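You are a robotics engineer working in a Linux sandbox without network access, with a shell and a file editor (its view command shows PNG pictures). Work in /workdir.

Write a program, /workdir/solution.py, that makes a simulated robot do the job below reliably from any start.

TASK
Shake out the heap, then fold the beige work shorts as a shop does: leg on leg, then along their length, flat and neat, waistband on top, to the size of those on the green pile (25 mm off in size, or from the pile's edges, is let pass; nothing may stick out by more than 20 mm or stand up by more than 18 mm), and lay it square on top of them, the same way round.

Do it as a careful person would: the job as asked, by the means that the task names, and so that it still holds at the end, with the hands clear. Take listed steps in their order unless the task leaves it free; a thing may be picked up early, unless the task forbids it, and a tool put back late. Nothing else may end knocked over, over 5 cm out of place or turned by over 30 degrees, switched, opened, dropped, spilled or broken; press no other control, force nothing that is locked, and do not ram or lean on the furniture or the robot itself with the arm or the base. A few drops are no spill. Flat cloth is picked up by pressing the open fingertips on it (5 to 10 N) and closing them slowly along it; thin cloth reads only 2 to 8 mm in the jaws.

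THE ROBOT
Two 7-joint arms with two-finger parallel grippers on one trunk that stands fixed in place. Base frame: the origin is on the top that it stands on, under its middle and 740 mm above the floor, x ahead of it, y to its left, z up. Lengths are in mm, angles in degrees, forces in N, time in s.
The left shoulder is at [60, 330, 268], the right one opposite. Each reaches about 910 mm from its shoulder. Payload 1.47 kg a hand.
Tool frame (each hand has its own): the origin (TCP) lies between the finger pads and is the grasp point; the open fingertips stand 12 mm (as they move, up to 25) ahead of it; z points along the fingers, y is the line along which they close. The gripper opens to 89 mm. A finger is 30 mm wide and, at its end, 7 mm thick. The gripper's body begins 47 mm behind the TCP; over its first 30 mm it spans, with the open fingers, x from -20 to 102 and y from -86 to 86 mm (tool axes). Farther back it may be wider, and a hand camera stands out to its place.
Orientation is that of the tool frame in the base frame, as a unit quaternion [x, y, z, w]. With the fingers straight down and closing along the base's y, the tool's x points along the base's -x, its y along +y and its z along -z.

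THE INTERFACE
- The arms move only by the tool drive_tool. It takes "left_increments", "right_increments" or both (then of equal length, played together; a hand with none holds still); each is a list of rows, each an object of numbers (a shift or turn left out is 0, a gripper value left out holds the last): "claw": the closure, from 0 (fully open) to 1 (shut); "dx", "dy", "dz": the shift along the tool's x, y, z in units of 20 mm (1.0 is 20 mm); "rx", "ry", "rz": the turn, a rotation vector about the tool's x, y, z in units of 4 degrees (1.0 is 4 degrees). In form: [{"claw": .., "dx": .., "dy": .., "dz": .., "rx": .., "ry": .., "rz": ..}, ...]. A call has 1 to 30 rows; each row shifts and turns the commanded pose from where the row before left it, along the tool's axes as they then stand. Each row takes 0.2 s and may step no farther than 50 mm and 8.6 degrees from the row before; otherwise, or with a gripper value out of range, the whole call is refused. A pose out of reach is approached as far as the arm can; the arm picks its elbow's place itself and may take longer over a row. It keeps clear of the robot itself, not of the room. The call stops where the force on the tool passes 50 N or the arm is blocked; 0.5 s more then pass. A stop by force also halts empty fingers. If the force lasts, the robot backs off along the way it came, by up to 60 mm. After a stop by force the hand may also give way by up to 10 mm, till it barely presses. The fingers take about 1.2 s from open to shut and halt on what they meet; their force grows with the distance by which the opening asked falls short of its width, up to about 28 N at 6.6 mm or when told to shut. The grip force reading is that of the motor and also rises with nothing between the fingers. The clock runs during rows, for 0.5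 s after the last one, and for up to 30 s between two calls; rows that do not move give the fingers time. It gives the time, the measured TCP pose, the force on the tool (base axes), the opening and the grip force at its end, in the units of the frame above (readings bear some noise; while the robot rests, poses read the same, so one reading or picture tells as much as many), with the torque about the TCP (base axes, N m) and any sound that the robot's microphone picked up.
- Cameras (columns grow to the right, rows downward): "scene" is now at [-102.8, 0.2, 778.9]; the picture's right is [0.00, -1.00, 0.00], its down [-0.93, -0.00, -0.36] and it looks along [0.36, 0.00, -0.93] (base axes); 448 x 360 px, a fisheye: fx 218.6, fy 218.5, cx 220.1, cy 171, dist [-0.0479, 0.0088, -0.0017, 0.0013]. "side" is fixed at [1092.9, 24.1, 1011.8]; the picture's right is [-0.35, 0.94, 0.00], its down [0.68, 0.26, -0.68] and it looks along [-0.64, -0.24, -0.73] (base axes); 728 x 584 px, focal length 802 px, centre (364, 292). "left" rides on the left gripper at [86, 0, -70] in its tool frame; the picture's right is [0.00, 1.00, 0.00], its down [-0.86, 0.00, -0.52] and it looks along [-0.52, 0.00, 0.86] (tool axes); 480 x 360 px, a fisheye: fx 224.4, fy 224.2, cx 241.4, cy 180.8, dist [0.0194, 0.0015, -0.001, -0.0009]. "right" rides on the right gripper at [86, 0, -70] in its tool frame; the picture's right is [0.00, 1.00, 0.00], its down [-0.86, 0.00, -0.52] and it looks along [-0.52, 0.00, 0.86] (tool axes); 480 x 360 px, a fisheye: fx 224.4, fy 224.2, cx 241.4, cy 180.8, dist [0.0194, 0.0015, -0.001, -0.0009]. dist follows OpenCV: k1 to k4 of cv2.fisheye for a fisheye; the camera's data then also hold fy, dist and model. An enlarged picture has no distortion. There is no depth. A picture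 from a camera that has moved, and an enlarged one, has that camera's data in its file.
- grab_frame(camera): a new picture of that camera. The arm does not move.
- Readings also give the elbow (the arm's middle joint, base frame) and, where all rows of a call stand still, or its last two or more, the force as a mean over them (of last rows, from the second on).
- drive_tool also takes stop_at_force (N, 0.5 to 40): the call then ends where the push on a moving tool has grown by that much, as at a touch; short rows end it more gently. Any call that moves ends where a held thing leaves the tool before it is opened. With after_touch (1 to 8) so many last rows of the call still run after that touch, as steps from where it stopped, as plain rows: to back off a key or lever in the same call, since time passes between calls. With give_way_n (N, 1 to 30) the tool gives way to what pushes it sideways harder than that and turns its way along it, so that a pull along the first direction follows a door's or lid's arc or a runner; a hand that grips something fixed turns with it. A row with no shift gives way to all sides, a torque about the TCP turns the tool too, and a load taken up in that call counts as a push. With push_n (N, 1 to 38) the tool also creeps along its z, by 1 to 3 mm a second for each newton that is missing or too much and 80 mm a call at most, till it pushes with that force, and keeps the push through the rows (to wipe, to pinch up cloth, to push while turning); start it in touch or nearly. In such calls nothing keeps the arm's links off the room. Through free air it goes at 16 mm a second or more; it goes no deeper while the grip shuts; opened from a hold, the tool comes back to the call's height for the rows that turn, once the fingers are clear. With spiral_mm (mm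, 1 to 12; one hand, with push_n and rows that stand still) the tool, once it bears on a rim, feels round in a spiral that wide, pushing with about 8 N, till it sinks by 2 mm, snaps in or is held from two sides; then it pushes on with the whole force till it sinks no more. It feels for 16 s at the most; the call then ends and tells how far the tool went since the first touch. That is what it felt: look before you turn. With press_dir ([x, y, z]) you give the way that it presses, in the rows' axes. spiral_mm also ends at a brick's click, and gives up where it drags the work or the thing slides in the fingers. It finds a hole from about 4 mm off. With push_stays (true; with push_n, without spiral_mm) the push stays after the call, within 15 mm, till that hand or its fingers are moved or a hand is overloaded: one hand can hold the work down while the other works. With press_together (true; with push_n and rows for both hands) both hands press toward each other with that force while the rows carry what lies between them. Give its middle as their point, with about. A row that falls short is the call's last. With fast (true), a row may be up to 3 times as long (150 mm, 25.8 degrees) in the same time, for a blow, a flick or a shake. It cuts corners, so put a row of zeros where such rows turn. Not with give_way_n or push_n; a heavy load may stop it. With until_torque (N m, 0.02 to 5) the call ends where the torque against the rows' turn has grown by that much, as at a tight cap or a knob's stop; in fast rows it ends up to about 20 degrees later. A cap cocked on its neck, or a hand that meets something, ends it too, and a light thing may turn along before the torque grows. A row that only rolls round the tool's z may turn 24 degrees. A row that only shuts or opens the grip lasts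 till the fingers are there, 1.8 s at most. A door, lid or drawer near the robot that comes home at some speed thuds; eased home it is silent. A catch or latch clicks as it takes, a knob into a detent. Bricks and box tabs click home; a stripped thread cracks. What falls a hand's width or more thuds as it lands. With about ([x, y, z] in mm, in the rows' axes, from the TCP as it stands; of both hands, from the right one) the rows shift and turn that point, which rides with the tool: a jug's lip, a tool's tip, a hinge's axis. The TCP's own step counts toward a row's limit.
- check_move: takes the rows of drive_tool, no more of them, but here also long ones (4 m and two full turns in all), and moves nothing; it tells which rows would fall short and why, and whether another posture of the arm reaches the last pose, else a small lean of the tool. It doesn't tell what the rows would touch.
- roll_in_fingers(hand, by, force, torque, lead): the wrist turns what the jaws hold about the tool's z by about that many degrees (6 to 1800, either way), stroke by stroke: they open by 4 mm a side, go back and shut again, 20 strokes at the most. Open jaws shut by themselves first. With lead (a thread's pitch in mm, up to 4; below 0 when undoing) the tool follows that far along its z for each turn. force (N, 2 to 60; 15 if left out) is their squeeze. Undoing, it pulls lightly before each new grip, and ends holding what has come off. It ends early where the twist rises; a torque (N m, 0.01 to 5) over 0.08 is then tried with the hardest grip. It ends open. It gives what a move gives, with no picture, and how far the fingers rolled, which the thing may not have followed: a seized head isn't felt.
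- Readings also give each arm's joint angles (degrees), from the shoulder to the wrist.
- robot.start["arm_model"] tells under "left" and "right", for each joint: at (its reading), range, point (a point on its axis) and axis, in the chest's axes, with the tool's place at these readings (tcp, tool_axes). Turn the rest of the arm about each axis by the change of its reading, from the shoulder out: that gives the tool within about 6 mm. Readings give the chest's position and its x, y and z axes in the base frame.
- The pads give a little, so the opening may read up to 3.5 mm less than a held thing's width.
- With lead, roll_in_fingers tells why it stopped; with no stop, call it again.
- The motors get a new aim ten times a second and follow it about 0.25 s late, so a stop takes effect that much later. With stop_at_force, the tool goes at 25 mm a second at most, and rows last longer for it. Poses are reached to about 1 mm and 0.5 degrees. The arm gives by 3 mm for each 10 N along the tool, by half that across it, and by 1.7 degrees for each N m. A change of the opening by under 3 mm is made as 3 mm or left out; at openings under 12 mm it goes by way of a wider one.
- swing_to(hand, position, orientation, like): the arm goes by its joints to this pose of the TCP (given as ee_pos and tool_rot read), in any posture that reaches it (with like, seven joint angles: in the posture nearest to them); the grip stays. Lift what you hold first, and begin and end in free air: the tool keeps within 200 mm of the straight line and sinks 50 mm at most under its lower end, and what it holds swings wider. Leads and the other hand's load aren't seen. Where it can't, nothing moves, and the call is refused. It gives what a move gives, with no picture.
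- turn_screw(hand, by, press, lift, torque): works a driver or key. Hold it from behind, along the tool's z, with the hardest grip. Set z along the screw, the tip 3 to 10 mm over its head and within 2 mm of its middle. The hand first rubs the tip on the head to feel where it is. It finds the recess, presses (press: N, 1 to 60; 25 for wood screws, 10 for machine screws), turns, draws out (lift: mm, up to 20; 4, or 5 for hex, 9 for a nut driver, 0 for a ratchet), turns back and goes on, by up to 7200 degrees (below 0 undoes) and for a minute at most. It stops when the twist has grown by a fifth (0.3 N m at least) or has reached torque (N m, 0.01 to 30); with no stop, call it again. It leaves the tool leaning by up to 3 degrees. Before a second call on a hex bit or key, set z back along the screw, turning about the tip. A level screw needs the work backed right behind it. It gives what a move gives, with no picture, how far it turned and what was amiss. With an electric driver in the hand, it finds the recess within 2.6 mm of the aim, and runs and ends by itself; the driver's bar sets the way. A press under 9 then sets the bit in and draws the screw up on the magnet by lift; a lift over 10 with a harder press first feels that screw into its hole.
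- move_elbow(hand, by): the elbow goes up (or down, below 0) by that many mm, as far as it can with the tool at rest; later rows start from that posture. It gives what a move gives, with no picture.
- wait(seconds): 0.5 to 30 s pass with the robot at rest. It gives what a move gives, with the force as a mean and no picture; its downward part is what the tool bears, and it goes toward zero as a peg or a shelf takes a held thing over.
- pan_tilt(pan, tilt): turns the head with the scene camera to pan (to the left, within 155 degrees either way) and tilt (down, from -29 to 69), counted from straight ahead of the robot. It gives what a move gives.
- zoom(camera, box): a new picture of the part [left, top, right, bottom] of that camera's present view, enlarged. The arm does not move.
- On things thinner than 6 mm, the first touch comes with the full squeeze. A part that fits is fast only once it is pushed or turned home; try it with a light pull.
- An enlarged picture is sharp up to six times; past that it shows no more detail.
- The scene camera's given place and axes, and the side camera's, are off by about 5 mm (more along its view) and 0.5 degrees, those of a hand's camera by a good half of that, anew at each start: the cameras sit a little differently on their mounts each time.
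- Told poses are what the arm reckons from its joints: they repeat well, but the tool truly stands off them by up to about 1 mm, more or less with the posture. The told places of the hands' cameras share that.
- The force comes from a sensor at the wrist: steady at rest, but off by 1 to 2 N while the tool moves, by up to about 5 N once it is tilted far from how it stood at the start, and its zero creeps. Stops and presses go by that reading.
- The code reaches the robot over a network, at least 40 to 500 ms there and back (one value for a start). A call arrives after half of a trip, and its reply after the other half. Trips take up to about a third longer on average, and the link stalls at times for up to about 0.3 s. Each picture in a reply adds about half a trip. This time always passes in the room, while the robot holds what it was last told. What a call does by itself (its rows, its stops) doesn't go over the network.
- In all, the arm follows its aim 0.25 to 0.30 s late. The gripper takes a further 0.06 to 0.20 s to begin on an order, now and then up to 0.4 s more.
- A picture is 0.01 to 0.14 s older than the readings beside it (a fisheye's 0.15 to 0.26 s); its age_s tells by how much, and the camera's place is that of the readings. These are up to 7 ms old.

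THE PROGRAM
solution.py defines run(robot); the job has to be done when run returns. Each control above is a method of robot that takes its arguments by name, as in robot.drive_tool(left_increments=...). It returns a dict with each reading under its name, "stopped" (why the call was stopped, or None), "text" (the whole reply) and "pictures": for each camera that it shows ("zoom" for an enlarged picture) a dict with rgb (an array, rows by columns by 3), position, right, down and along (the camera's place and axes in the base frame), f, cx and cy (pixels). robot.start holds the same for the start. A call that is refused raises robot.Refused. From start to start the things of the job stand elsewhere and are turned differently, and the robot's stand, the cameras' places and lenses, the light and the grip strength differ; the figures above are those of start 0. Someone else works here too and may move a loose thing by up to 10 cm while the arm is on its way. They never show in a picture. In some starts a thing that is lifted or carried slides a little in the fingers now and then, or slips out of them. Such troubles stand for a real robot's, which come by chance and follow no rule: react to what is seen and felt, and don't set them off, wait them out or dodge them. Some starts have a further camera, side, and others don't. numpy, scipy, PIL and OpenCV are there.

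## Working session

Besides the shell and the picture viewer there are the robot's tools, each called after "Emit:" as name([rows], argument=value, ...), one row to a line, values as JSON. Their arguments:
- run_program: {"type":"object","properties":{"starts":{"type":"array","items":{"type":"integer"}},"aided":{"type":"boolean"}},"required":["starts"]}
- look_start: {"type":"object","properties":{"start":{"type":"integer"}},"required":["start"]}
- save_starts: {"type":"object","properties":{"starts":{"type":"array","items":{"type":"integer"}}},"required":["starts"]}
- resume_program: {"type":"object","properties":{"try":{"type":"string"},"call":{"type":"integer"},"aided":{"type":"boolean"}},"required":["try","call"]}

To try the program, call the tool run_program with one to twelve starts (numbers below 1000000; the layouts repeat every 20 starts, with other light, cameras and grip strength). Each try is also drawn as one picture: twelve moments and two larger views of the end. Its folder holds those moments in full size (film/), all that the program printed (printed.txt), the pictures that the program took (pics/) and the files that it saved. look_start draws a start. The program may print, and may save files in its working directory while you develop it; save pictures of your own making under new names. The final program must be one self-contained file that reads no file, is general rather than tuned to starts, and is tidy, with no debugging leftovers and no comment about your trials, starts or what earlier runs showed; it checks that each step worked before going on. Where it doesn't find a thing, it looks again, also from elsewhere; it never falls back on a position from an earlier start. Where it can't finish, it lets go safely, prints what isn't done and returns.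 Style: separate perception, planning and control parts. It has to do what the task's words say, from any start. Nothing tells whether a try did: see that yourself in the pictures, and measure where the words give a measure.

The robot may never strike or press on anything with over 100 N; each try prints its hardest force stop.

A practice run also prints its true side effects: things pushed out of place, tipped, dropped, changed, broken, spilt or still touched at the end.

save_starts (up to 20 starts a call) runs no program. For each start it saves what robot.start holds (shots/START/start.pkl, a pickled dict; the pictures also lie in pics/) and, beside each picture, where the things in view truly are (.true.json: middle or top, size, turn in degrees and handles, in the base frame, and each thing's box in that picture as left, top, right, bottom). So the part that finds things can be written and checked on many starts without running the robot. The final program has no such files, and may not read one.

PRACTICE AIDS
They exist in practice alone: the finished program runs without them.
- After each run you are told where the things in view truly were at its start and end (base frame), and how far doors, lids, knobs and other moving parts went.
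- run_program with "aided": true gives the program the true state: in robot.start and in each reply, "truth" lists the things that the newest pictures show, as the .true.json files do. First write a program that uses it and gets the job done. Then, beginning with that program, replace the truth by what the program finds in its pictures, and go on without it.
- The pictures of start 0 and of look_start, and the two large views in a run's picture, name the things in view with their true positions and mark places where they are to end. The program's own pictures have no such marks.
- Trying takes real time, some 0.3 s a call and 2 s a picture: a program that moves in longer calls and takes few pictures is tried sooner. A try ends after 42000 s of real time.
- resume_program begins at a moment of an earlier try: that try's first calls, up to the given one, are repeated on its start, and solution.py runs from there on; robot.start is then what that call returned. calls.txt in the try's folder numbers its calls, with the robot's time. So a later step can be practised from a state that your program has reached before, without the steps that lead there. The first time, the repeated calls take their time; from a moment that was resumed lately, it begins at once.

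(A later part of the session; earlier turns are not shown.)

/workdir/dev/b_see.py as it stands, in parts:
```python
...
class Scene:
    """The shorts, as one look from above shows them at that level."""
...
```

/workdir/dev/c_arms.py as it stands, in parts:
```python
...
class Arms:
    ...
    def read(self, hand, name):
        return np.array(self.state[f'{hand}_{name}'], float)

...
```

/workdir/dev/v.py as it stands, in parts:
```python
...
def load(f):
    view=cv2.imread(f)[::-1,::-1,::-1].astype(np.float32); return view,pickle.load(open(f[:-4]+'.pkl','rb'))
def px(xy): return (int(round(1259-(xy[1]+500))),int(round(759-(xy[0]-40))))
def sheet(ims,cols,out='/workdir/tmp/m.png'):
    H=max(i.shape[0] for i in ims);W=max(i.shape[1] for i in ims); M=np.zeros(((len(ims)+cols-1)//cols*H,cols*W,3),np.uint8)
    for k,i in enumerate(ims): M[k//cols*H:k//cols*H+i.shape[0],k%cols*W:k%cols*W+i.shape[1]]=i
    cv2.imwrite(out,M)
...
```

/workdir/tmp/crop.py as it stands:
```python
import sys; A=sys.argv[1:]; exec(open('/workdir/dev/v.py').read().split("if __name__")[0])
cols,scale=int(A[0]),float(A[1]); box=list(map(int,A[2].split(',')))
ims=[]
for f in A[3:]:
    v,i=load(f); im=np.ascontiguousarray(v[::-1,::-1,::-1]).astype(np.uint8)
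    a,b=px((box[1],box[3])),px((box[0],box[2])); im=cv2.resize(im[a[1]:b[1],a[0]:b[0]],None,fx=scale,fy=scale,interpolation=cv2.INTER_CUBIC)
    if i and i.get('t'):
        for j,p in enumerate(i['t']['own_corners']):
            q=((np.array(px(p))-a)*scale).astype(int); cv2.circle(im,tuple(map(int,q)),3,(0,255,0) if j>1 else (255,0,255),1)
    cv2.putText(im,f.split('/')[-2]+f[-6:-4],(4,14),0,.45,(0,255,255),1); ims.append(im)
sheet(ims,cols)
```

View /workdir/tmp/m.png

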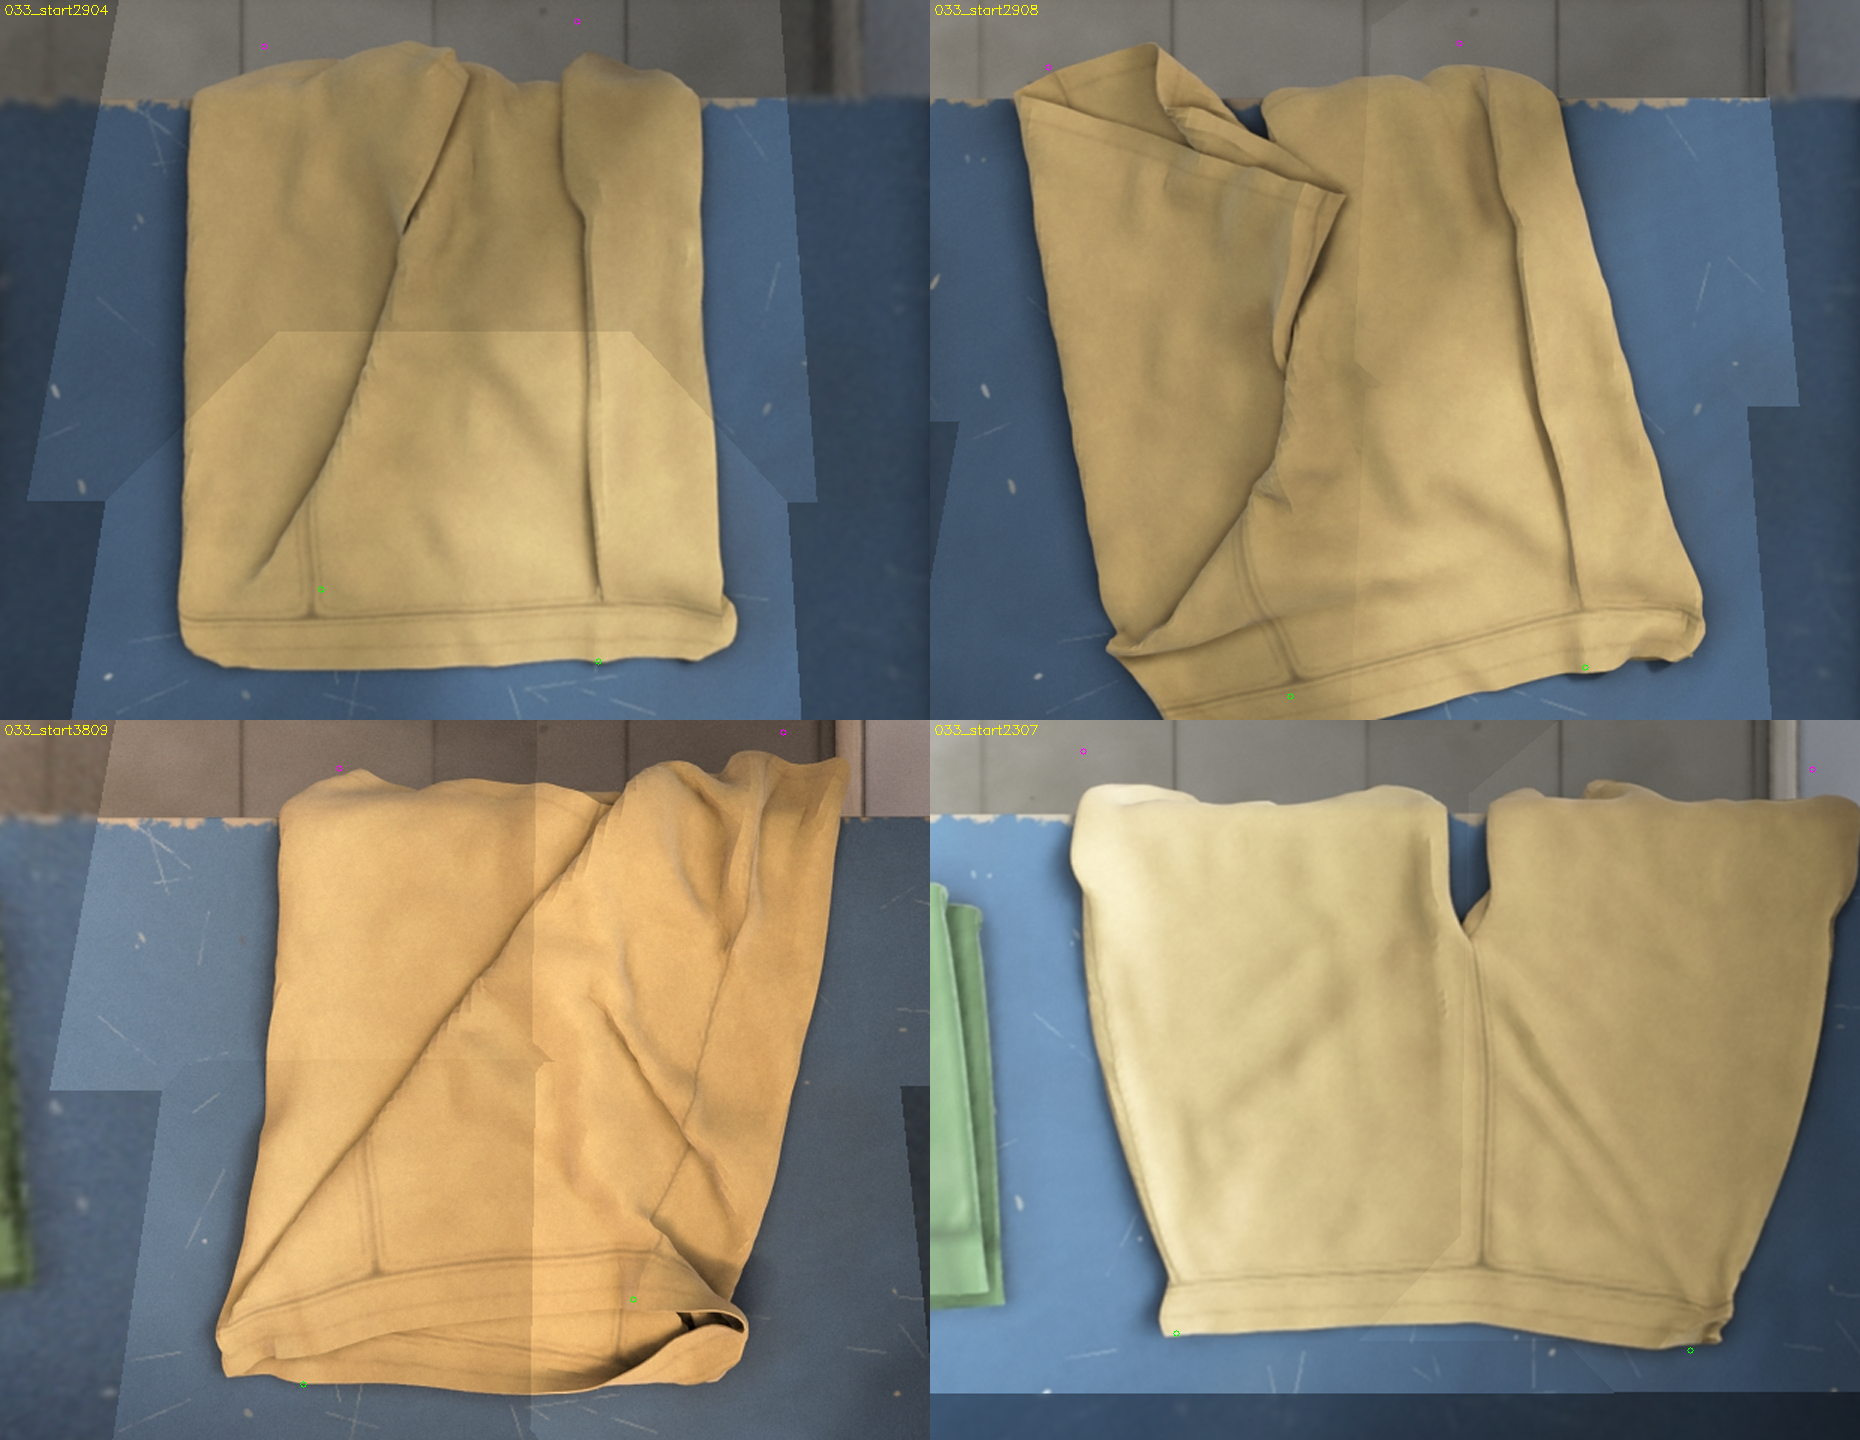

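```bash
cd /workdir; for r in runs/031_* runs/032_* runs/033_*; do if grep -q 'packet' $r/log.txt; then echo "== $r: $(sed -n '/VIEW.*packet/,$p' $r/log.txt | grep -oE 'top [0-9.]+|HARD PAT|errors.*\]' | tr '\n' ' ')"; fi; done; cat dev/x_p2.py; sed -n '/VIEW.*packet/,$p' runs/033_start41/log.txt | sed -E 's/ R\[.*//' | cut -c1-200
```

```text
== runs/031_start0: top 77.0 errors near right far left [-127.2    7.5    0.3    3.7] 
== runs/031_start1: top 74.0 errors near right far left [13.   2.  -3.4 -8.1] top 70.0 top 70.0 top 70.0 top 69.0 top 69.0 errors near right far left [18.7 -3.   0.5 -6.7] 
== runs/031_start10: top 79.0 errors near right far left [  11.8   -5.6    1.6 -140.5] 
== runs/031_start4: top 76.0 errors near right far left [ -0.4 -11.1   1.5 -15.8] top 65.0 top 65.0 top 64.0 top 60.0 top 60.0 errors near right far left [  4.  -11.5   6.5 -16.7] 
== runs/031_start5: top 84.0 errors near right far left [  7.4 -39.    7.2 -83.5] 
== runs/031_start7: top 82.0 errors near right far left [ 8.9  5.3 -6.6 18.9] top 68.0 top 68.0 top 68.0 top 68.0 top 68.0 errors near right far left [11.5  4.1  0.2 17.9] 
== runs/031_start8: top 77.0 errors near right far left [ 2.3  2.5 -0.2 -5. ] top 71.0 top 71.0 top 71.0 top 64.0 top 64.0 errors near right far left [ 4.8 -1.   3.9 -4. ] 
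== runs/033_start22: top 79.0 errors near right far left strayed [ 16.7   1.1   0.3 -14.3   0. ] top 77.0 top 67.0 top 67.0 errors near right far left strayed [ 13.5  -7.7   4.  -14.8   0. ] 
== runs/033_start23: top 79.0 errors near right far left strayed [-3.8  5.9  7.3 18.2  0. ] top 73.0 top 64.0 top 60.0 errors near right far left strayed [-7.3  7.7  8.5 18.9  0. ] 
== runs/033_start32: top 77.0 errors near right far left strayed [ 4.5 -3.6  9.1 -6.8  0. ] top 63.0 top 61.0 top 61.0 errors near right far left strayed [ 3.5 -7.9 11.4 -6.9  0. ] 
== runs/033_start33: top 79.0 errors near right far left strayed [ 2.4 -7.2 -4.1  9.1  0. ] top 75.0 top 65.0 top 64.0 errors near right far left strayed [ 0.9 -5.4 -2.4  9.3  0. ] 
== runs/033_start39: top 77.0 errors near right far left strayed [  0.3  -4.    2.3 -10.6   0. ] top 75.0 top 68.0 top 64.0 errors near right far left strayed [  0.5  -5.3   1.1 -11.    0. ] 
== runs/033_start41: top 81.0 errors near right far left strayed [ -3.9   0.2  -1.  -12.1   0. ] top 68.0 top 68.0 top 69.0 errors near right far left strayed [ -6.   -0.4   2.9 -11.7   0. ] 
def vary(): pass
def _run(robot):
    job=Job(robot); a=job.arms; i=pickle.load(open('/workdir/runs/031_start7/view06.pkl','rb')); F=Frame(*i['frame'])
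    n=[0]
    def side():
        a.begin('left',[PARK['left']])
        a.begin('right',[pose(F.place(140,-230),190,-90,(0,55))]); a.jaws({'right':89}); a.move({'right':[pose(F.place(140,-230),130,-90,(0,55))]})
        rep=robot.zoom(camera='right',box=[110,110,370,230]); p=rep['pictures']['zoom']; n[0]+=1
        pickle.dump(p,open('side%d.pkl'%n[0],'wb')); cv2.imwrite('side%d.png'%n[0],p['rgb'][...,::-1]); log('SIDE'); brief(truth(rep))
        a.move({'right':[pose(F.place(140,-230),220,-90,(0,55))]}); job.park('right')
    def top():
        t=truth(robot.grab_frame(camera='left')); log('TOP',t and t['top_z'])
    def pats(row,z=23):
        P=lambda xy,h: reach('left',xy,PILE_TOP+h,F.angle)
        a.move({'left':[P(row[0],65)]})
        for k in range(0,len(row),3):
            a.move({'left':[P(xy,h) for xy in row[k:k+3] for h in (62,z,z,z,62)]},step=45,planned=True)
        top()
    side()
    a.begin('left',[reach('left',F.place(250,30),200,F.angle),reach('left',F.place(250,280),55,F.angle),reach('left',F.place(20,30),55,F.angle)]); a.jaws({'left':20})
    for j,(al,w) in enumerate([(258,255),(232,255),(204,250),(176,240),(146,230),(116,215),(86,205),(56,190),(28,175)]):
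        row=[F.place(al,c) for c in np.linspace(25,w-8,5 if w>215 else 4)]; log('ROW',al)
        pats(row[::1 if j%2==0 else -1])
    a.rise(['left'],220); side()
VIEW 7 packet t=318
   own [[351, 577, 33], [316, 581, 43], [248, 487, 50], [259, 475, 64]] neck [243.0, 334.0, 33.0] open 0.29 top 81.0 corners [[515, 541, 37], [319, 585, 30], [238, 319, 44], [505, 295, 47]]
errors near right far left strayed [ -3.9   0.2  -1.  -12.1   0. ] 12.266874930050129
t=321.5 r=3969 swing L[489, 300, 196, -7, 0, 0] F[-0.4 -0.5 -0.5] w79.9 g0 m136
t=323.5 r=3971 drive L[489, 300, 196, -7, 0, 0] F[ 0.1 -0.4 -0.2] w19.6 g0 m136
t=324.9 r=3975 drive L[490, 300, 96, -7, 0, 0] F[-0.1 -0.7 -0.1] w19.6 g0 m136
t=328.9 r=4052 drive L[499, 389, 96, -7, 0, 0] F[-0.3 -0.3 -0.7] w19.6 g0 m137
t=332.9 r=4122 drive L[516, 521, 96, -7, 0, 0] F[ 0.1 -0.5 -0.1] w19.6 g0 m139
t=334.0 r=4125 drive L[486, 524, 96, -7, 0, 0] F[-0.2 -0.7 -0.1] w19.6 g0 m136
t=338.0 r=4192 drive L[476, 437, 96, -7, 0, 0] F[-0.1 -0.5 -0.4] w19.6 g0 m136
t=342.2 r=4271 drive L[458, 303, 96, -7, 0, 0] F[-0.5 -0.8 -0.4] w19.6 g0 m136
t=343.2 r=4274 drive L[430, 307, 96, -7, 0, 0] F[-0.3 -0.2 -0.2] w19.6 g0 m137
t=347.0 r=4343 drive L[439, 392, 96, -7, 0, 0] F[ 0.1 -0.4 -0.1] w19.6 g0 m136
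t=351.7 r=4421 drive L[457, 519, 96, -7, 0, 0] F[ 0.1 -0.6 -0.4] w19.6 g0 m134
   own [[352, 577, 34], [317, 581, 43], [249, 487, 50], [261, 475, 64]] neck [244.0, 334.0, 33.0] open 0.3 top 68.0 corners [[517, 546, 32], [319, 584, 31], [238, 320, 45], [506, 295, 43]]
t=353.2 r=4423 drive L[423, 512, 96, -7, 0, 0] F[-0.2 -0.6 -0.4] w19.6 g0 m133
t=357.6 r=4501 drive L[412, 411, 96, -7, 0, 0] F[-0.3 -0.4 -0.2] w19.6 g0 m136
t=361.0 r=4550 drive L[400, 311, 95, -7, 0, 0] F[-0.2 -0.4 -0.5] w19.6 g0 m138
t=362.0 r=4553 drive L[369, 314, 96, -7, 0, 0] F[-0.2 -0.4 -0.4] w19.6 g0 m142
t=366.3 r=4615 drive L[380, 410, 96, -7, 0, 0] F[-0.2 -0.2 -0.3] w19.6 g0 m138
t=369.5 r=4657 drive L[393, 504, 96, -7, 0, 0] F[-0.2 -0.5 -0.4] w19.6 g0 m132
t=370.6 r=4660 drive L[361, 496, 97, -7, 0, 0] F[-0.2 -0.7 -0.2] w19.6 g0 m134
t=374.5 r=4723 drive L[350, 408, 96, -7, 0, 0] F[ 0.3 -0.4 -0.4] w19.6 g0 m134
t=377.4 r=4767 drive L[340, 318, 96, -7, 0, 0] F[-0.2 -0.5 -0.6] w19.6 g0 m107
   own [[352, 577, 34], [317, 581, 43], [250, 488, 51], [260, 475, 63]] neck [243.0, 334.0, 34.0] open 0.3 top 68.0 corners [[517, 546, 32], [319, 584, 31], [238, 319, 45], [506, 295, 43]]
t=379.0 r=4770 drive L[311, 323, 96, -7, -3, 0] F[-0.1 -0.6 -0.6] w19.6 g0 m81
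t=383.4 r=4834 drive L[322, 433, 96, -7, 0, 0] F[ 0.1 -0.7 -0.6] w19.6 g0 m110
t=385.4 r=4857 drive L[329, 489, 96, -7, 0, 0] F[ 0.  -0.5 -0.1] w19.6 g0 m136
t=386.6 r=4860 drive L[300, 482, 96, -7, 0, 0] F[ 0.1 -0.3 -0.4] w19.6 g0 m114
t=390.9 r=4918 drive L[288, 378, 96, -7, -6, -1] F[ 0.1 -0.4 -0.2] w19.6 g0 m78
t=393.1 r=4939 drive L[283, 325, 95, -7, -8, 0] F[ 0.  -0.4 -0.5] w19.6 g0 m80
t=394.3 r=4940 drive L[255, 330, 96, -7, -13, 0] F[-0.1 -0.2 -0.3] w19.6 g0 m75
t=398.5 r=4994 drive L[265, 428, 96, -7, -7, -3] F[-0.4 -0.7 -0.4] w19.6 g0 m85
t=400.6 r=5015 drive L[268, 475, 96, -7, -2, -1] F[-0.2 -0.2 -0.5] w19.6 g0 m83
t=402.8 r=5017 drive L[268, 475, 220, -7, 0, 0] F[-0.3 -0.6 -0.3] w19.6 g0 m161
t=404.7 r=5019 swing L[281, 430, 490, 0, 15, 0] F[-0.5 -0.2  0.1] w19.6 g0 m164
t=406.5 r=5020 drive L[282, 430, 490, 0, 15, 0] F[-0.3 -0.2  0.1] w79.5 g0 m164
VIEW 8 packet t=406
   own [[351, 577, 34], [315, 580, 43], [250, 493, 44], [256, 476, 56]] neck [241.0, 332.0, 33.0] open 0.31 top 69.0 corners [[516, 547, 33], [318, 584, 31], [236, 314, 41], [505, 295, 43]]
errors near right far left strayed [ -6.   -0.4   2.9 -11.7   0. ] 11.726129776996174
t=409.8 r=5026 swing L[331, 470, 400, 0, 0, 0] F[ 0.1 -0.4 -0.2] w79.5 g0 m148
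```

```bash
cd /workdir; for r in runs/031_*; do echo "== $r"; grep -E '^(VIEW|first|second|trail|span|lay|MISS|SETBACK|OUT|F1|F2)' $r/log.txt | sed -E 's/^VIEW ([0-9]+) survey (t=[0-9]+)(.*)/V\1 \2\3/; s/-\[[^]]*\] w[0-9]+ a[0-9]+//g; s/(\.[0-9])[0-9]+/\1/g; s/Bite.*//' | tr -s ' ' | cut -c1-110 | tr '\n' ';' | cut -c1-1500; echo; done
```

```text
== runs/031_start0
V1 t=9 B[ 298 -190] w12 a93 h[488 -85] w3 a126 A[339 -47] w1 a127 ;first right [ 308.8 -190.1] 90.9 0.9 [27.5 25.5 35.7 30.7 72.4 77.4];trail right 1;V2 t=61 h[496 287] w1 a97 A[316 -41] w20 a98;second left [326.2 -44.8] -109.7;span 345.9;V3 t=108 B[ 205 -189] w28 a88 h[664 285] w2 a87 A[195 163] w25 a129;lay [195.4 163.1] [ 205. -188.9] 352.1 [200.2 -12.9] 2.5 4.5 514.0;F1;VIEW 4 half t=159;F2 [array([414.1, 15.9]), array([403.2, 261.1])];span 201.9;VIEW 5 packet t=200;

== runs/031_start1
V1 t=10 B[ 236 -281] w9 a92 A[ 256 -133] w0 a128 ;first left [ 245.4 -279.7] 99.0 9.0 [-61.2 2.8 32.8 27.8 54.3 1.1];trail left 1;V2 t=68 h[ 527 -307] w1 a92 A[472 43] w8 a107;second right [461.9 43.8] 82.5;span 334.2;V3 t=137 A[ 190 -186] w36 a103 ;lay [195.7 162.8] [ 189.9 -186. ] 348.8 [192.9 -3.6] -0.9 10.0 512.9;F1;VIEW 4 half t=205;F2 [array([408.1, 6.3]), array([412.2, 252.4])];span 202.8;VIEW 5 packet t=257;VIEW 6 packet t=336;

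== runs/031_start10
V1 t=11 B[ 361 -315] w10 a95 A[ 332 -167] w0 a130;first right [ 369.7 -310.3] 118.8 28.8 [35.7 40.7 20.8 46.8 46.8 69.8];trail right 1;V2 t=76 h[512 253] w5 a87 A[338 -56] w21 a106;second left [346.2 -62.6] -128.2;span 336.0;V3 t=140 B[ 202 -191] w29 a118 A[203 164] w30 a84;lay [202.6 163.6] [ 202.1 -190.6] 354.2 [202.4 -25.5] 0.4 4.9 516.1;F1;VIEW 4 half t=202;F2 [array([417.4, -20.9]), array([415.6, 233. ])];span 203.2;VIEW 5 packet t=254;

== runs/031_start11
V1 t=10 h[468 -95] w2 a126 A[328 -34] w0 a125 B[ 265 -169] w11 a93;first left [ 275.6 -170.2] 82.1 -7.8 [11.6 27.6 33.4 28.4 68.9 67.9];trail left 1;V2 t=69 A[463 40] w8 a107;trail left 2;V3 t=95 h[ 603 -237] w1 a122 A[505 40] w12 a108 ;second right [493.8 39.4] 91.0;span 344.9;V4 t=152 A[ 212 -206] w42 a118 B[227 132] w50 a114;lay [226.8 131.8] [ 212.5 -205.7] 337.7 [219.8 -33. ] -2.4 5.3 508.7;first left [236.3 126.3] -120.1 -30.1 [117.1 80.1 127. 69. ];trail left 1;V5 t=206 A[ 313 -135] w46 a118 h[ 516 -237] w0 a112 ;trail left 2;V6 t=236 A[ 285 -104] w50 a112;trail left 3;V7 t=264 h[ 603 -317] w1 a96 ;trail left 4;V8 t=294 h[ 449 -240] w3 a114 ;trail left 5;V9 t=326 ;V10 t=338 B[300 231] w13 a85;first right [304.1 220.6] 202.3 -67.6 [-121. -32. 17.8 22.8 72.9 73.9];trail right 1;SETBACK the right arm has no room for its move;trail right 2;V11 t=397 h[595 133] w2 a97 ;second left [398.8 26.7] -133.9;span 423.1;SETBACK the hands do not hold the ends of the waistband;SETBACK the left arm has no room for its move;trail right 3;V12 t=457 h[493 220] w1 a121 ;OUT OF BUDGET;

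== runs/031_start12
V1 t=10 B[ 301 -310] w11 a94 A[ 274 -162] w0 a129;first left [ 309.8 -305.6] -241.5 28.4 [ -4.2 -45.8 29.2 -3.9 69. 44. ];trail left 1;V2 t=71 h[ 550 -324] w3 a93 A[488 29] w21 a100;second right [478.8 25.5] 113.1;span 335.7;SETBACK stopped (left hand): the force on the tool passed its limit at 231 N (the readings are from after the ;SETBACK stopped in row 4 (left hand): the held thing left the tool; the commanded pose is now the measured one;V3 t=136 A[ 182 -163] w38 a91 B[170 208] w30 a95;lay [170.1 208.2] [ 181.5 -162.7] 371.1 [175.8 24.7] -0.2 21.4 507.2;MISS [('right', ;MISS [('right', ;MISS [('right', ;SETBACK the cloth does not come up between the fingers;trail left 2;V4 t=257 A[ 304 -138] w49 a103 h[ 338 -172] w0 a118 B[270 224] w6 a61;first right [ 311.6 -132. ] 126.8 36.8 [-19.1 -24.1 18.7 56.7 100.6 105.6];trail right 1;V5 t=298 ;trail right 2;V6 t=324 ;trail right 3;V7 t=354 h[428 180] w2 a104 h[329 3] w3 a111;trail right 4;V8 t=387 ;trail right 5;V9 t=420 ;V10 t=434 A[ 371 -367] w5 a82 ;OUT OF BUDGET;

== runs/031_start15
V1 t=10 B[ 206 -231] w6 a91 h[372 -91] w2 a129 A[219 -82] w1 a126 ;first left [ 216.6 -228.7] 101.0 11.0 [21.8 22.8 30.1 25.1 51.3 3.8];trail left 1;V2 t=69 A[455 45] w21 a103 ;second right [444.2 42.9] 102.0;MISS [('right', ;span 327.1;V3 t=154 A[ 213 -217] w1 a131 B[205 144] w43 a93 A[ 196 -195] w50 a136;lay [205.3 143.9] [ 196.4 -194.6] 338.5 [200.7 -31.3] -1.5 197.4 308.3;first left [214.1 137.2] -127.3 -37.3 [ 35. 40. 37.6 42.6 172. 126. ];trail left 1;V4 t=214 A[532 -50] w2 a102 ;second right [521.3 -46.3] 71.7;span 344.5;V5 t=273 B[209 172] w17 a84 ;lay [209.5 171.5] [ 182.4 -175.5] 348.1 [194.9 -14. ] -4.9 126.2 320.5;span 345.0;V6 t=340 A[ 202 -219] w48 a96 B[204 163] w22 a97;lay [203.8 162.6] [ 202.2 -218.6] 381.1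 [204.1 -40. ] 5.2 189.8 326.5;span 373.3;V7 t=410 A[ 202 -208] w28 a100 B[206 175] w23 a86;lay [205.6 175.4] [ 201.7 -207.7] 383.1 [204.6 -28.1] 4.4 184.3 312.1;span 365.4;V8 t=486 A[ 200 -208] w33 a106 B[199 174] w29 a87;OUT OF BUDGET;

== runs/031_start19
V1 t=10 B[ 232 -259] w8 a90 A[ 200 -115] w0 a122;first left [ 240.6 -254.1] -241.1 28.8 [21.3 26.3 23.5 24.5 54.8 -3.3];trail left 1;V2 t=77 h[ 548 -305] w2 a93 A[475 5] w2 a107;second right [465.3 3. ] 103.7;MISS [('right', ;span 270.0;SETBACK the hands do not hold the ends of the waistband;SETBACK the right arm has no room for its move;trail left 2;V3 t=172 h[ 371 -174] w2 a106 ;second right [495.4 -5.7] 93.1;span 315.9;V4 t=227 A[ 251 -210] w3 a114 B[232 119] w50 a114;lay [232. 119.3] [ 250.6 -210.5] 330.3 [241.2 -33.6] 0.2 10.1 466.7;first right [241.4 116.2] -108.4 -18.4 [ 5.1 14.5 121.7 128.7];trail right 1;V5 t=286 h[492 140] w2 a91 ;trail right 2;V6 t=318 h[490 136] w1 a95 ;trail right 3;V7 t=351 ;trail right 4;V8 t=391 h[500 144] w0 a95 ;trail right 5;V9 t=425 h[515 225] w0 a92 ;OUT OF BUDGET;

== runs/031_start2
V1 t=10 B[ 230 -302] w7 a91 h[ 367 -142] w2 a121 A[ 240 -152] w0 a126 ;first left [ 241.1 -299.8] 103.5 13.5 [-43.1 11.9 30.6 35.6 57.1 5.1];trail left 1;V2 t=69 ;trail left 2;V3 t=94 A[477 37] w5 a109;second right [465.8 35.6] 98.8;span 284.6;SETBACK the hands do not hold the ends of the waistband;SETBACK the right arm has no room for its move;trail left 3;SETBACK the left hand has lost the shorts;V4 t=163 B[312 199] w3 a30;first right [283.8 -89.4] 113.7 23.7 [10.2 5.2 43.5 48.5 61.6 66.6];trail right 1;V5 t=207 B[ 275 -104] w26 a111;second left [ 285.4 -106.4] -102.6;span 261.1;SETBACK the hands do not hold the ends of the waistband;SETBACK the left arm has no room for its move;trail right 2;V6 t=260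 ;trail right 3;V7 t=289 ;trail right 4;V8 t=327;trail right 5;SETBACK the right hand has lost the shorts;V9 t=345 B[ 292 -241] w16 a96 h[529 98] w3 a98;first left [ 302.4 -236.1] -64.5 25.4 [-5.7 -6.7 41.2 36.2 85.9 68.9];trail left 1;V10 t=391 A[568 4] w11 a82;second right [557.2 5.3] 84.6;span 349.1;V11 t=444 A[ 209 -216] w46 a114 B[209 149] w33 a102;OUT OF BUDGET;

== runs/031_start4
V1 t=10 B[ 410 -287] w13 a99 A[ 443 -140] w1 a132 ;first right [ 419.8 -286.5] 94.4 4.4 [-78.1 26.7 -20.4 44.6 51.5 68.5];trail right 1;V2 t=77 h[510 267] w3 a108 A[328 -74] w25 a107;second left [337.1 -77.7] -109.6;span 338.0;V3 t=145 B[ 201 -194] w26 a132 A[204 164] w25 a88;lay [204.3 164.2] [ 201. -194.5] 358.6 [202.6 -25.1] -0.5 6.3 517.3;F1;VIEW 4 half t=211;F2 [array([417.6, -24. ]), array([419.9, 224.9])];span 198.5;VIEW 5 packet t=262;VIEW 6 packet t=346;

== runs/031_start5
V1 t=9 B[ 372 -227] w11 a98;first right [ 382.7 -229.6] 74.4 -15.5 [-16.5 51.5 -45.1 52.9 60.2 65.2];trail right 1;V2 t=61 h[509 267] w8 a87 A[318 -37] w2 a104;second left [326. -45.2] -136.2;span 359.5;V3 t=118 B[ 200 -192] w30 a109 A[202 168] w21 a91;lay [202.2 168.1] [ 200.5 -192.3] 360.3 [201.4 -20.1] 0.2 6.6 521.1;F1;VIEW 4 half t=169;F2 [array([416.3, -9.8]), array([415.4, 244. ])];span 201.2;VIEW 5 packet t=210;

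== runs/031_start7
V1 t=9 B[ 357 -326] w10 a93 A[ 325 -178] w1 a131;first right [ 365.1 -320.9] 121.1 31.1 [-91.1 11.9 46.9 51.9 40. 69. ];trail right 1;V2 t=58 h[503 177] w8 a105 A[320 -83] w21 a102;second left [326.4 -90.7] -143.5;span 350.3;V3 t=112 B[ 234 -259] w32 a108 A[240 101] w21 a101;lay [239.8 101.2] [ 233.9 -258.8] 360.0 [236.8 -80.8] -0.9 5.5 514.0;F1;VIEW 4 half t=158;F2 [array([452., -69.]), array([456., 172.])];span 195.3;VIEW 5 packet t=205;VIEW 6 packet t=274;

== runs/031_start8
V1 t=10 B[ 362 -224] w12 a100 A[388 -77] w1 a131 ;first right [ 372.5 -222.9] 97.7 7.7 [-30. 43. 44.4 52.4 57.2 62.2];trail right 1;V2 t=72 A[328 -63] w4 a106;second left [335.9 -70.3] -134.0;span 353.4;V3 t=133 B[ 225 -222] w27 a102 A[230 138] w23 a90;lay [229.8 138. ] [ 225.4 -221.7] 359.6 [227.6 -47.8] -0.1 4.9 514.2;F1;MISS [('right', ;VIEW 4 half t=209;F2 [array([442.7, -30. ]), array([443.5, 217.6])];span 201.6;VIEW 5 packet t=266;VIEW 6 packet t=346;
```

```bash
cd /workdir; grep -n -A6 '^second' runs/033_start23/log.txt | head -9 | cut -c1-260; sed -n 36,62p runs/033_start23/calls.txt | tr '\n' ';'; ls runs/033_start23/pics | grep png | head -40 | tr '\n' ' '
```

```text
34:second left [ 291.2 -108.8] -107.48746113986245 left
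35-t=74.9 r=1191 swing L[291, -109, 180, -107, 0, 0] F[0.3 0.2 0.1] w80.0 g0 m101 R[380, -344, 46, 155, 0, 0] F[0.1 0.8 0.1] w2.0 g28 m42  | [18, 11, 47, 116, -10, 57, -38] [-17, -6, 15, 160, 3, 26, -160] gap 63
36-t=76.0 r=1216 drive L[291, -109, 180, -107, 0, 0] F[0.1 0.3 0.1] w70.0 g0 m101 R[380, -344, 46, 155, 0, 0] F[0.2 0.7 0.1] w2.0 g28 m42  | [18, 11, 47, 116, -10, 57, -38] [-17, -6, 15, 160, 3, 26, -160] gap 63
37-SETBACK the shorts are not where they were
38-t=79.0 r=1285 drive L[291, -109, 180, -107, 0, 0] F[0.2 0.2 0.1] w40.0 g0 m101 R[380, -344, 46, 155, 0, 0] F[0.1 0.7 0.2] w2.0 g28 m42  | [18, 11, 47, 116, -10, 57, -38] [-17, -6, 15, 160, 3, 26, -160] gap 63
39-trail right 100
40-t=81.7 r=1345 swing L[331, 470, 400, 0, 0, 0] F[ 0.1  0.1 -0.1] w40.0 g0 m148 R[380, -344, 46, 155, 0, 0] F[0.1 0.4 0.2] w2.0 g28 m42  | [-27, -31, 0, 117, 0, 94, -27] [-17, -6, 15, 160, 3, 26, -160] gap 420
--
52:second left [552.5 -51.4] -121.78913297712603 right
36 68.4 s drive_tool;37 68.6 s grab_frame;38 69.3 s zoom;39 69.6 s zoom;40 70.5 s zoom;41 70.8 s zoom;42 71.1 s zoom;43 71.3 s zoom;44 74.9 s swing_to;45 76.0 s drive_tool;46 76.2 s grab_frame;47 76.4 s zoom;48 79.0 s drive_tool;49 81.7 s swing_to;50 85.1 s drive_tool;51 90.9 s drive_tool;52 92.6 s drive_tool;53 94.8 s drive_tool;54 96.2 s wait;55 101.2 s drive_tool;56 104.8 s swing_to;57 106.3 s drive_tool;58 106.5 s grab_frame;59 107.2 s zoom;60 107.6 s zoom;61 108.5 s zoom;62 108.8 s zoom;000_left.png 000_right.png 000_scene.png 000_side.png 005_right.png 006_zoom.png 007_zoom.png 008_zoom.png 009_zoom.png 010_zoom.png 011_zoom.png 012_zoom.png 013_zoom.png 018_left.png 019_zoom.png 025_right.png 026_zoom.png 045_left.png 046_zoom.png 047_zoom.png 049_zoom.png 050_zoom.png 051_zoom.png 052_zoom.png 056_left.png 057_zoom.png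 072_left.png 073_zoom.png 074_zoom.png 075_zoom.png 076_zoom.png 080_left.png 081_zoom.png 104_right.png 105_zoom.png 106_zoom.png 107_zoom.png 108_zoom.png 109_zoom.png 110_zoom.png 
```

```bash
cd /workdir; cat runs/033_start23/pics/056_left.json; ls runs/033_start55/pics | grep -E '_(left|right).png' | tr '\n' ' '; grep -n -B3 'not where' runs/033_start55/log.txt | cut -c1-200; cat > tmp/pic.py <<'E'
import json
def pic(f):
    d=json.load(open(f[:-3]+'json')); d['rgb']=cv2.imread(f)[...,::-1].copy()
    return d
E
python3 - <<'E'
exec(open('/workdir/dev/v.py').read().split("if __name__")[0]); exec(open('/workdir/tmp/pic.py').read())
R='/workdir/runs/033_start23/pics/'
P=[pic(R+'056_left.png'),pic(R+'057_zoom.png')]
for p in P: print({k:v for k,v in p.items() if k!='rgb'})
E
```

```text
{"position": [265.7, -191.7, 249.9], "right": [-0.9548, 0.2973, -0.0015], "down": [0.2538, 0.8177, 0.5168], "along": [0.1549, 0.493, -0.8561], "f": 224.4, "cx": 241.4, "cy": 180.8, "fy": 224.2, "dist": [0.0194, 0.0015, -0.001, -0.0009], "model": "fisheye", "age_s": 0.212}000_left.png 000_right.png 005_right.png 019_left.png 024_left.png 037_right.png 053_left.png 077_right.png 088_right.png 107_left.png 116_left.png 142_left.png 155_right.png 163_right.png 169_right.png 178_left.png 195_right.png 214_right.png 228_right.png 241_left.png 257_right.png 273_right.png 285_right.png 308_right.png 322_left.png 343_right.png 115-first right [433.4 117.6] 4.116804797464539 -85.88319520253548 35.0 35.0
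116-t=201.3 r=2521 swing L[330, 470, 400, 0, 0, 0] F[0.  0.1 0.2] w79.9 g0 m149 R[433, 118, 179, 4, 0, 0] F[-0.1 -0.1  0. ] w79.9 g0 m65  | [-4, -33, -15, 117, -8, 95, -18] [-82, -43, 114, 91, 40, 73,
117-t=202.5 r=2523 drive L[330, 470, 400, 0, 0, 0] F[0.  0.  0.1] w79.9 g0 m149 R[433, 118, 179, 4, 0, 0] F[-0.1 -0.1  0.1] w70.0 g0 m65  | [-4, -33, -15, 117, -8, 95, -18] [-82, -43, 114, 91, 40, 73,
118:SETBACK the shorts are not where they were
{'position': [265.7, -191.7, 249.9], 'right': [-0.9548, 0.2973, -0.0015], 'down': [0.2538, 0.8177, 0.5168], 'along': [0.1549, 0.493, -0.8561], 'f': 224.4, 'cx': 241.4, 'cy': 180.8, 'fy': 224.2, 'dist': [0.0194, 0.0015, -0.001, -0.0009], 'model': 'fisheye', 'age_s': 0.212}
{'position': [265.7, -191.7, 249.9], 'right': [-0.9548, 0.2973, -0.0015], 'down': [0.2538, 0.8177, 0.5168], 'along': [0.1549, 0.493, -0.8561], 'f': 648.9, 'cx': 225.2, 'cy': 414.8, 'age_s': 0.215}
```

```bash
cd /workdir; cat > tmp/t_conf.py <<'E'
exec(open('/workdir/dev/v.py').read().split("if __name__")[0]); exec(open('/workdir/tmp/pic.py').read())
ims=[]
for R,n,h,tip in (('033_start23',56,'left',(281,-105)),('033_start55',169,'right',(433,129))):
    R='/workdir/runs/%s/pics/'%R
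    P=[pic(R+'%03d_%s.png'%(n,h)),pic(R+'%03d_zoom.png'%(n+1))]
    sc=Scene(P); im=np.ascontiguousarray(sc.view[::-1,::-1,::-1]).astype(np.uint8)
    for p in sc.rim[::2]: im[px(p)[::-1]]=(0,0,255)
    cv2.circle(im,px(tip),6,(0,255,0),1); x,y=px(tip)
    print(sc.edge)
    ims+=[cv2.resize(P[0]['rgb'][...,::-1],None,fx=1.1,fy=1.1),im[max(0,y-230):y+170,x-260:x+260]]
sheet(ims,2)
E
python3 tmp/t_conf.py
```

```text
565.0
579.0
```

View /workdir/tmp/m.png

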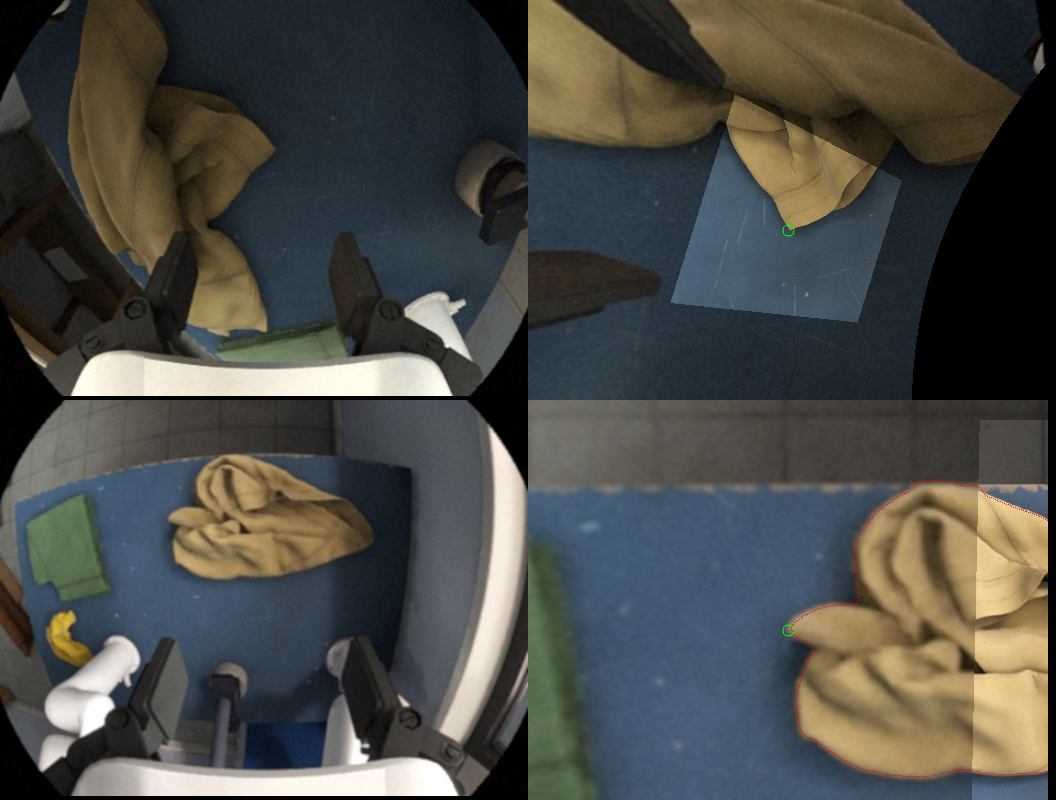

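```bash
cd /workdir; cat > tmp/t_conf.py <<'E'
exec(open('/workdir/dev/v.py').read().split("if __name__")[0]); exec(open('/workdir/tmp/pic.py').read())
ims=[]
COL=dict(table=(255,0,0),beige=(150,200,230),green=(0,200,0),grey=(128,128,128),yellow=(0,255,255),wood=(0,0,200))
for R,n,h,tip in (('033_start23',56,'left',(281,-105)),('033_start55',163,'right',(433,129))):
    R='/workdir/runs/%s/pics/'%R
    P=[pic(R+'%03d_%s.png'%(n,h)),pic(R+'%03d_zoom.png'%(n+1))]
    sc=Scene(P); im=np.ascontiguousarray(sc.view[::-1,::-1,::-1]).astype(np.uint8)
    for p in sc.rim[::2]: im[px(p)[::-1]]=(0,0,255)
    cv2.circle(im,px(tip),6,(0,255,0),1); x,y=px(tip)
    cl=np.zeros_like(im)
    for k,m in sc.colours.items(): cl[m[::-1,::-1]]=COL[k]
    print(sc.edge,len(sc.points))
    ims+=[cv2.resize(i,None,fx=.6,fy=.6) for i in (im,cl)]
sheet(ims,2)
E
python3 tmp/t_conf.py
```

```text
565.0 175540
576.0 95928
```

View /workdir/tmp/m.png

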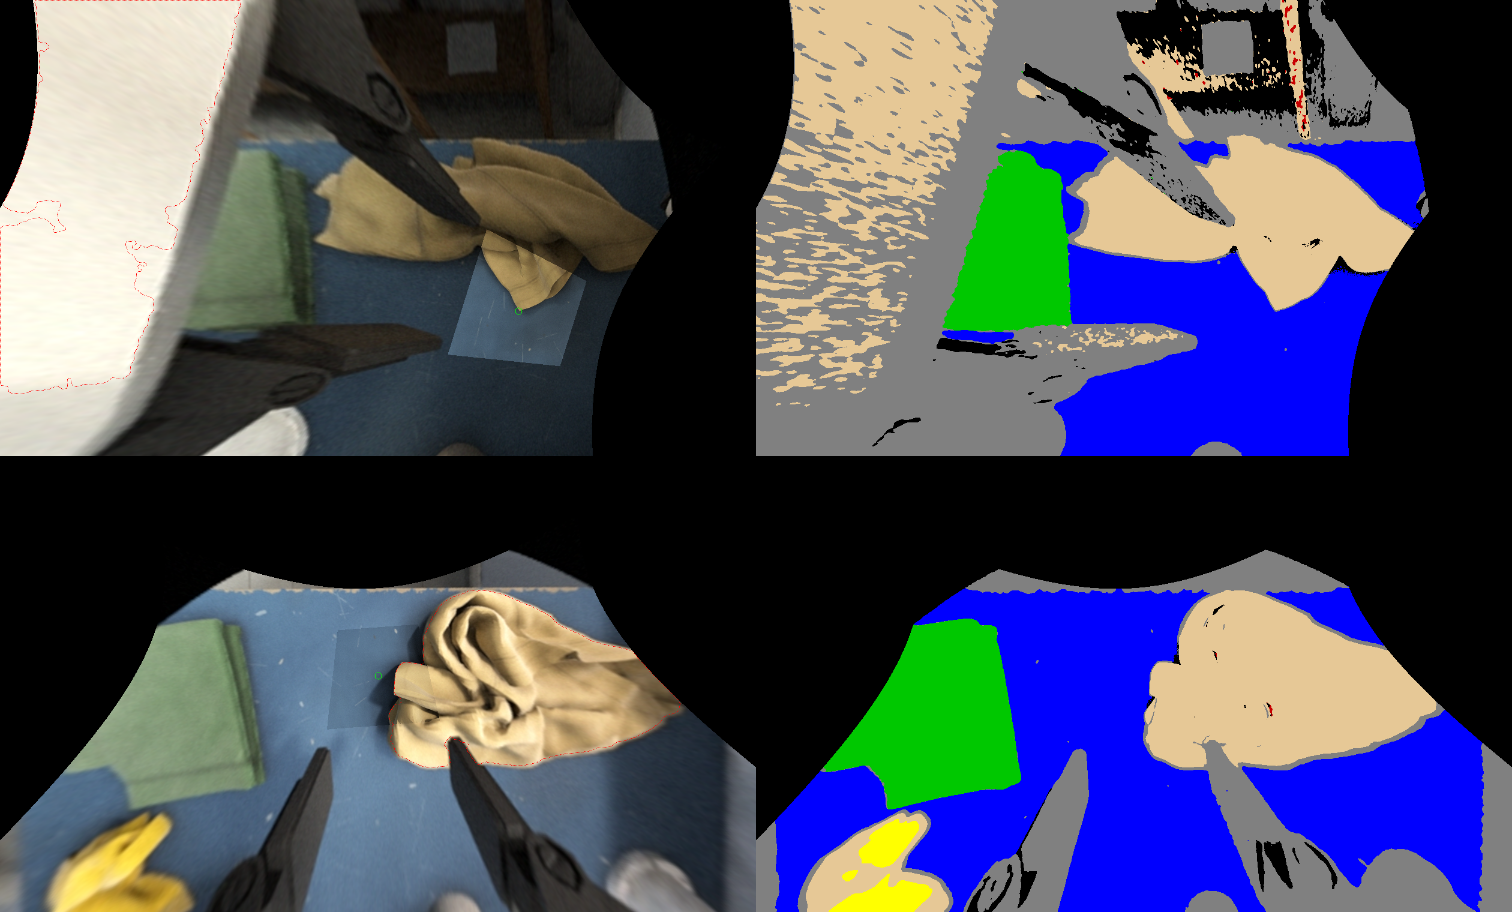

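```bash
cd /workdir; python3 tmp/crop.py 4 .72 160,680,-330,290 runs/031_start15/view0[23457].png runs/031_start19/view04.png runs/031_start11/view04.png runs/031_start1/view03.png runs/033_start23/view04.png runs/033_start37/view05.png runs/033_start38/view06.png runs/033_start38/view10.png
```

```text
(no output)
```

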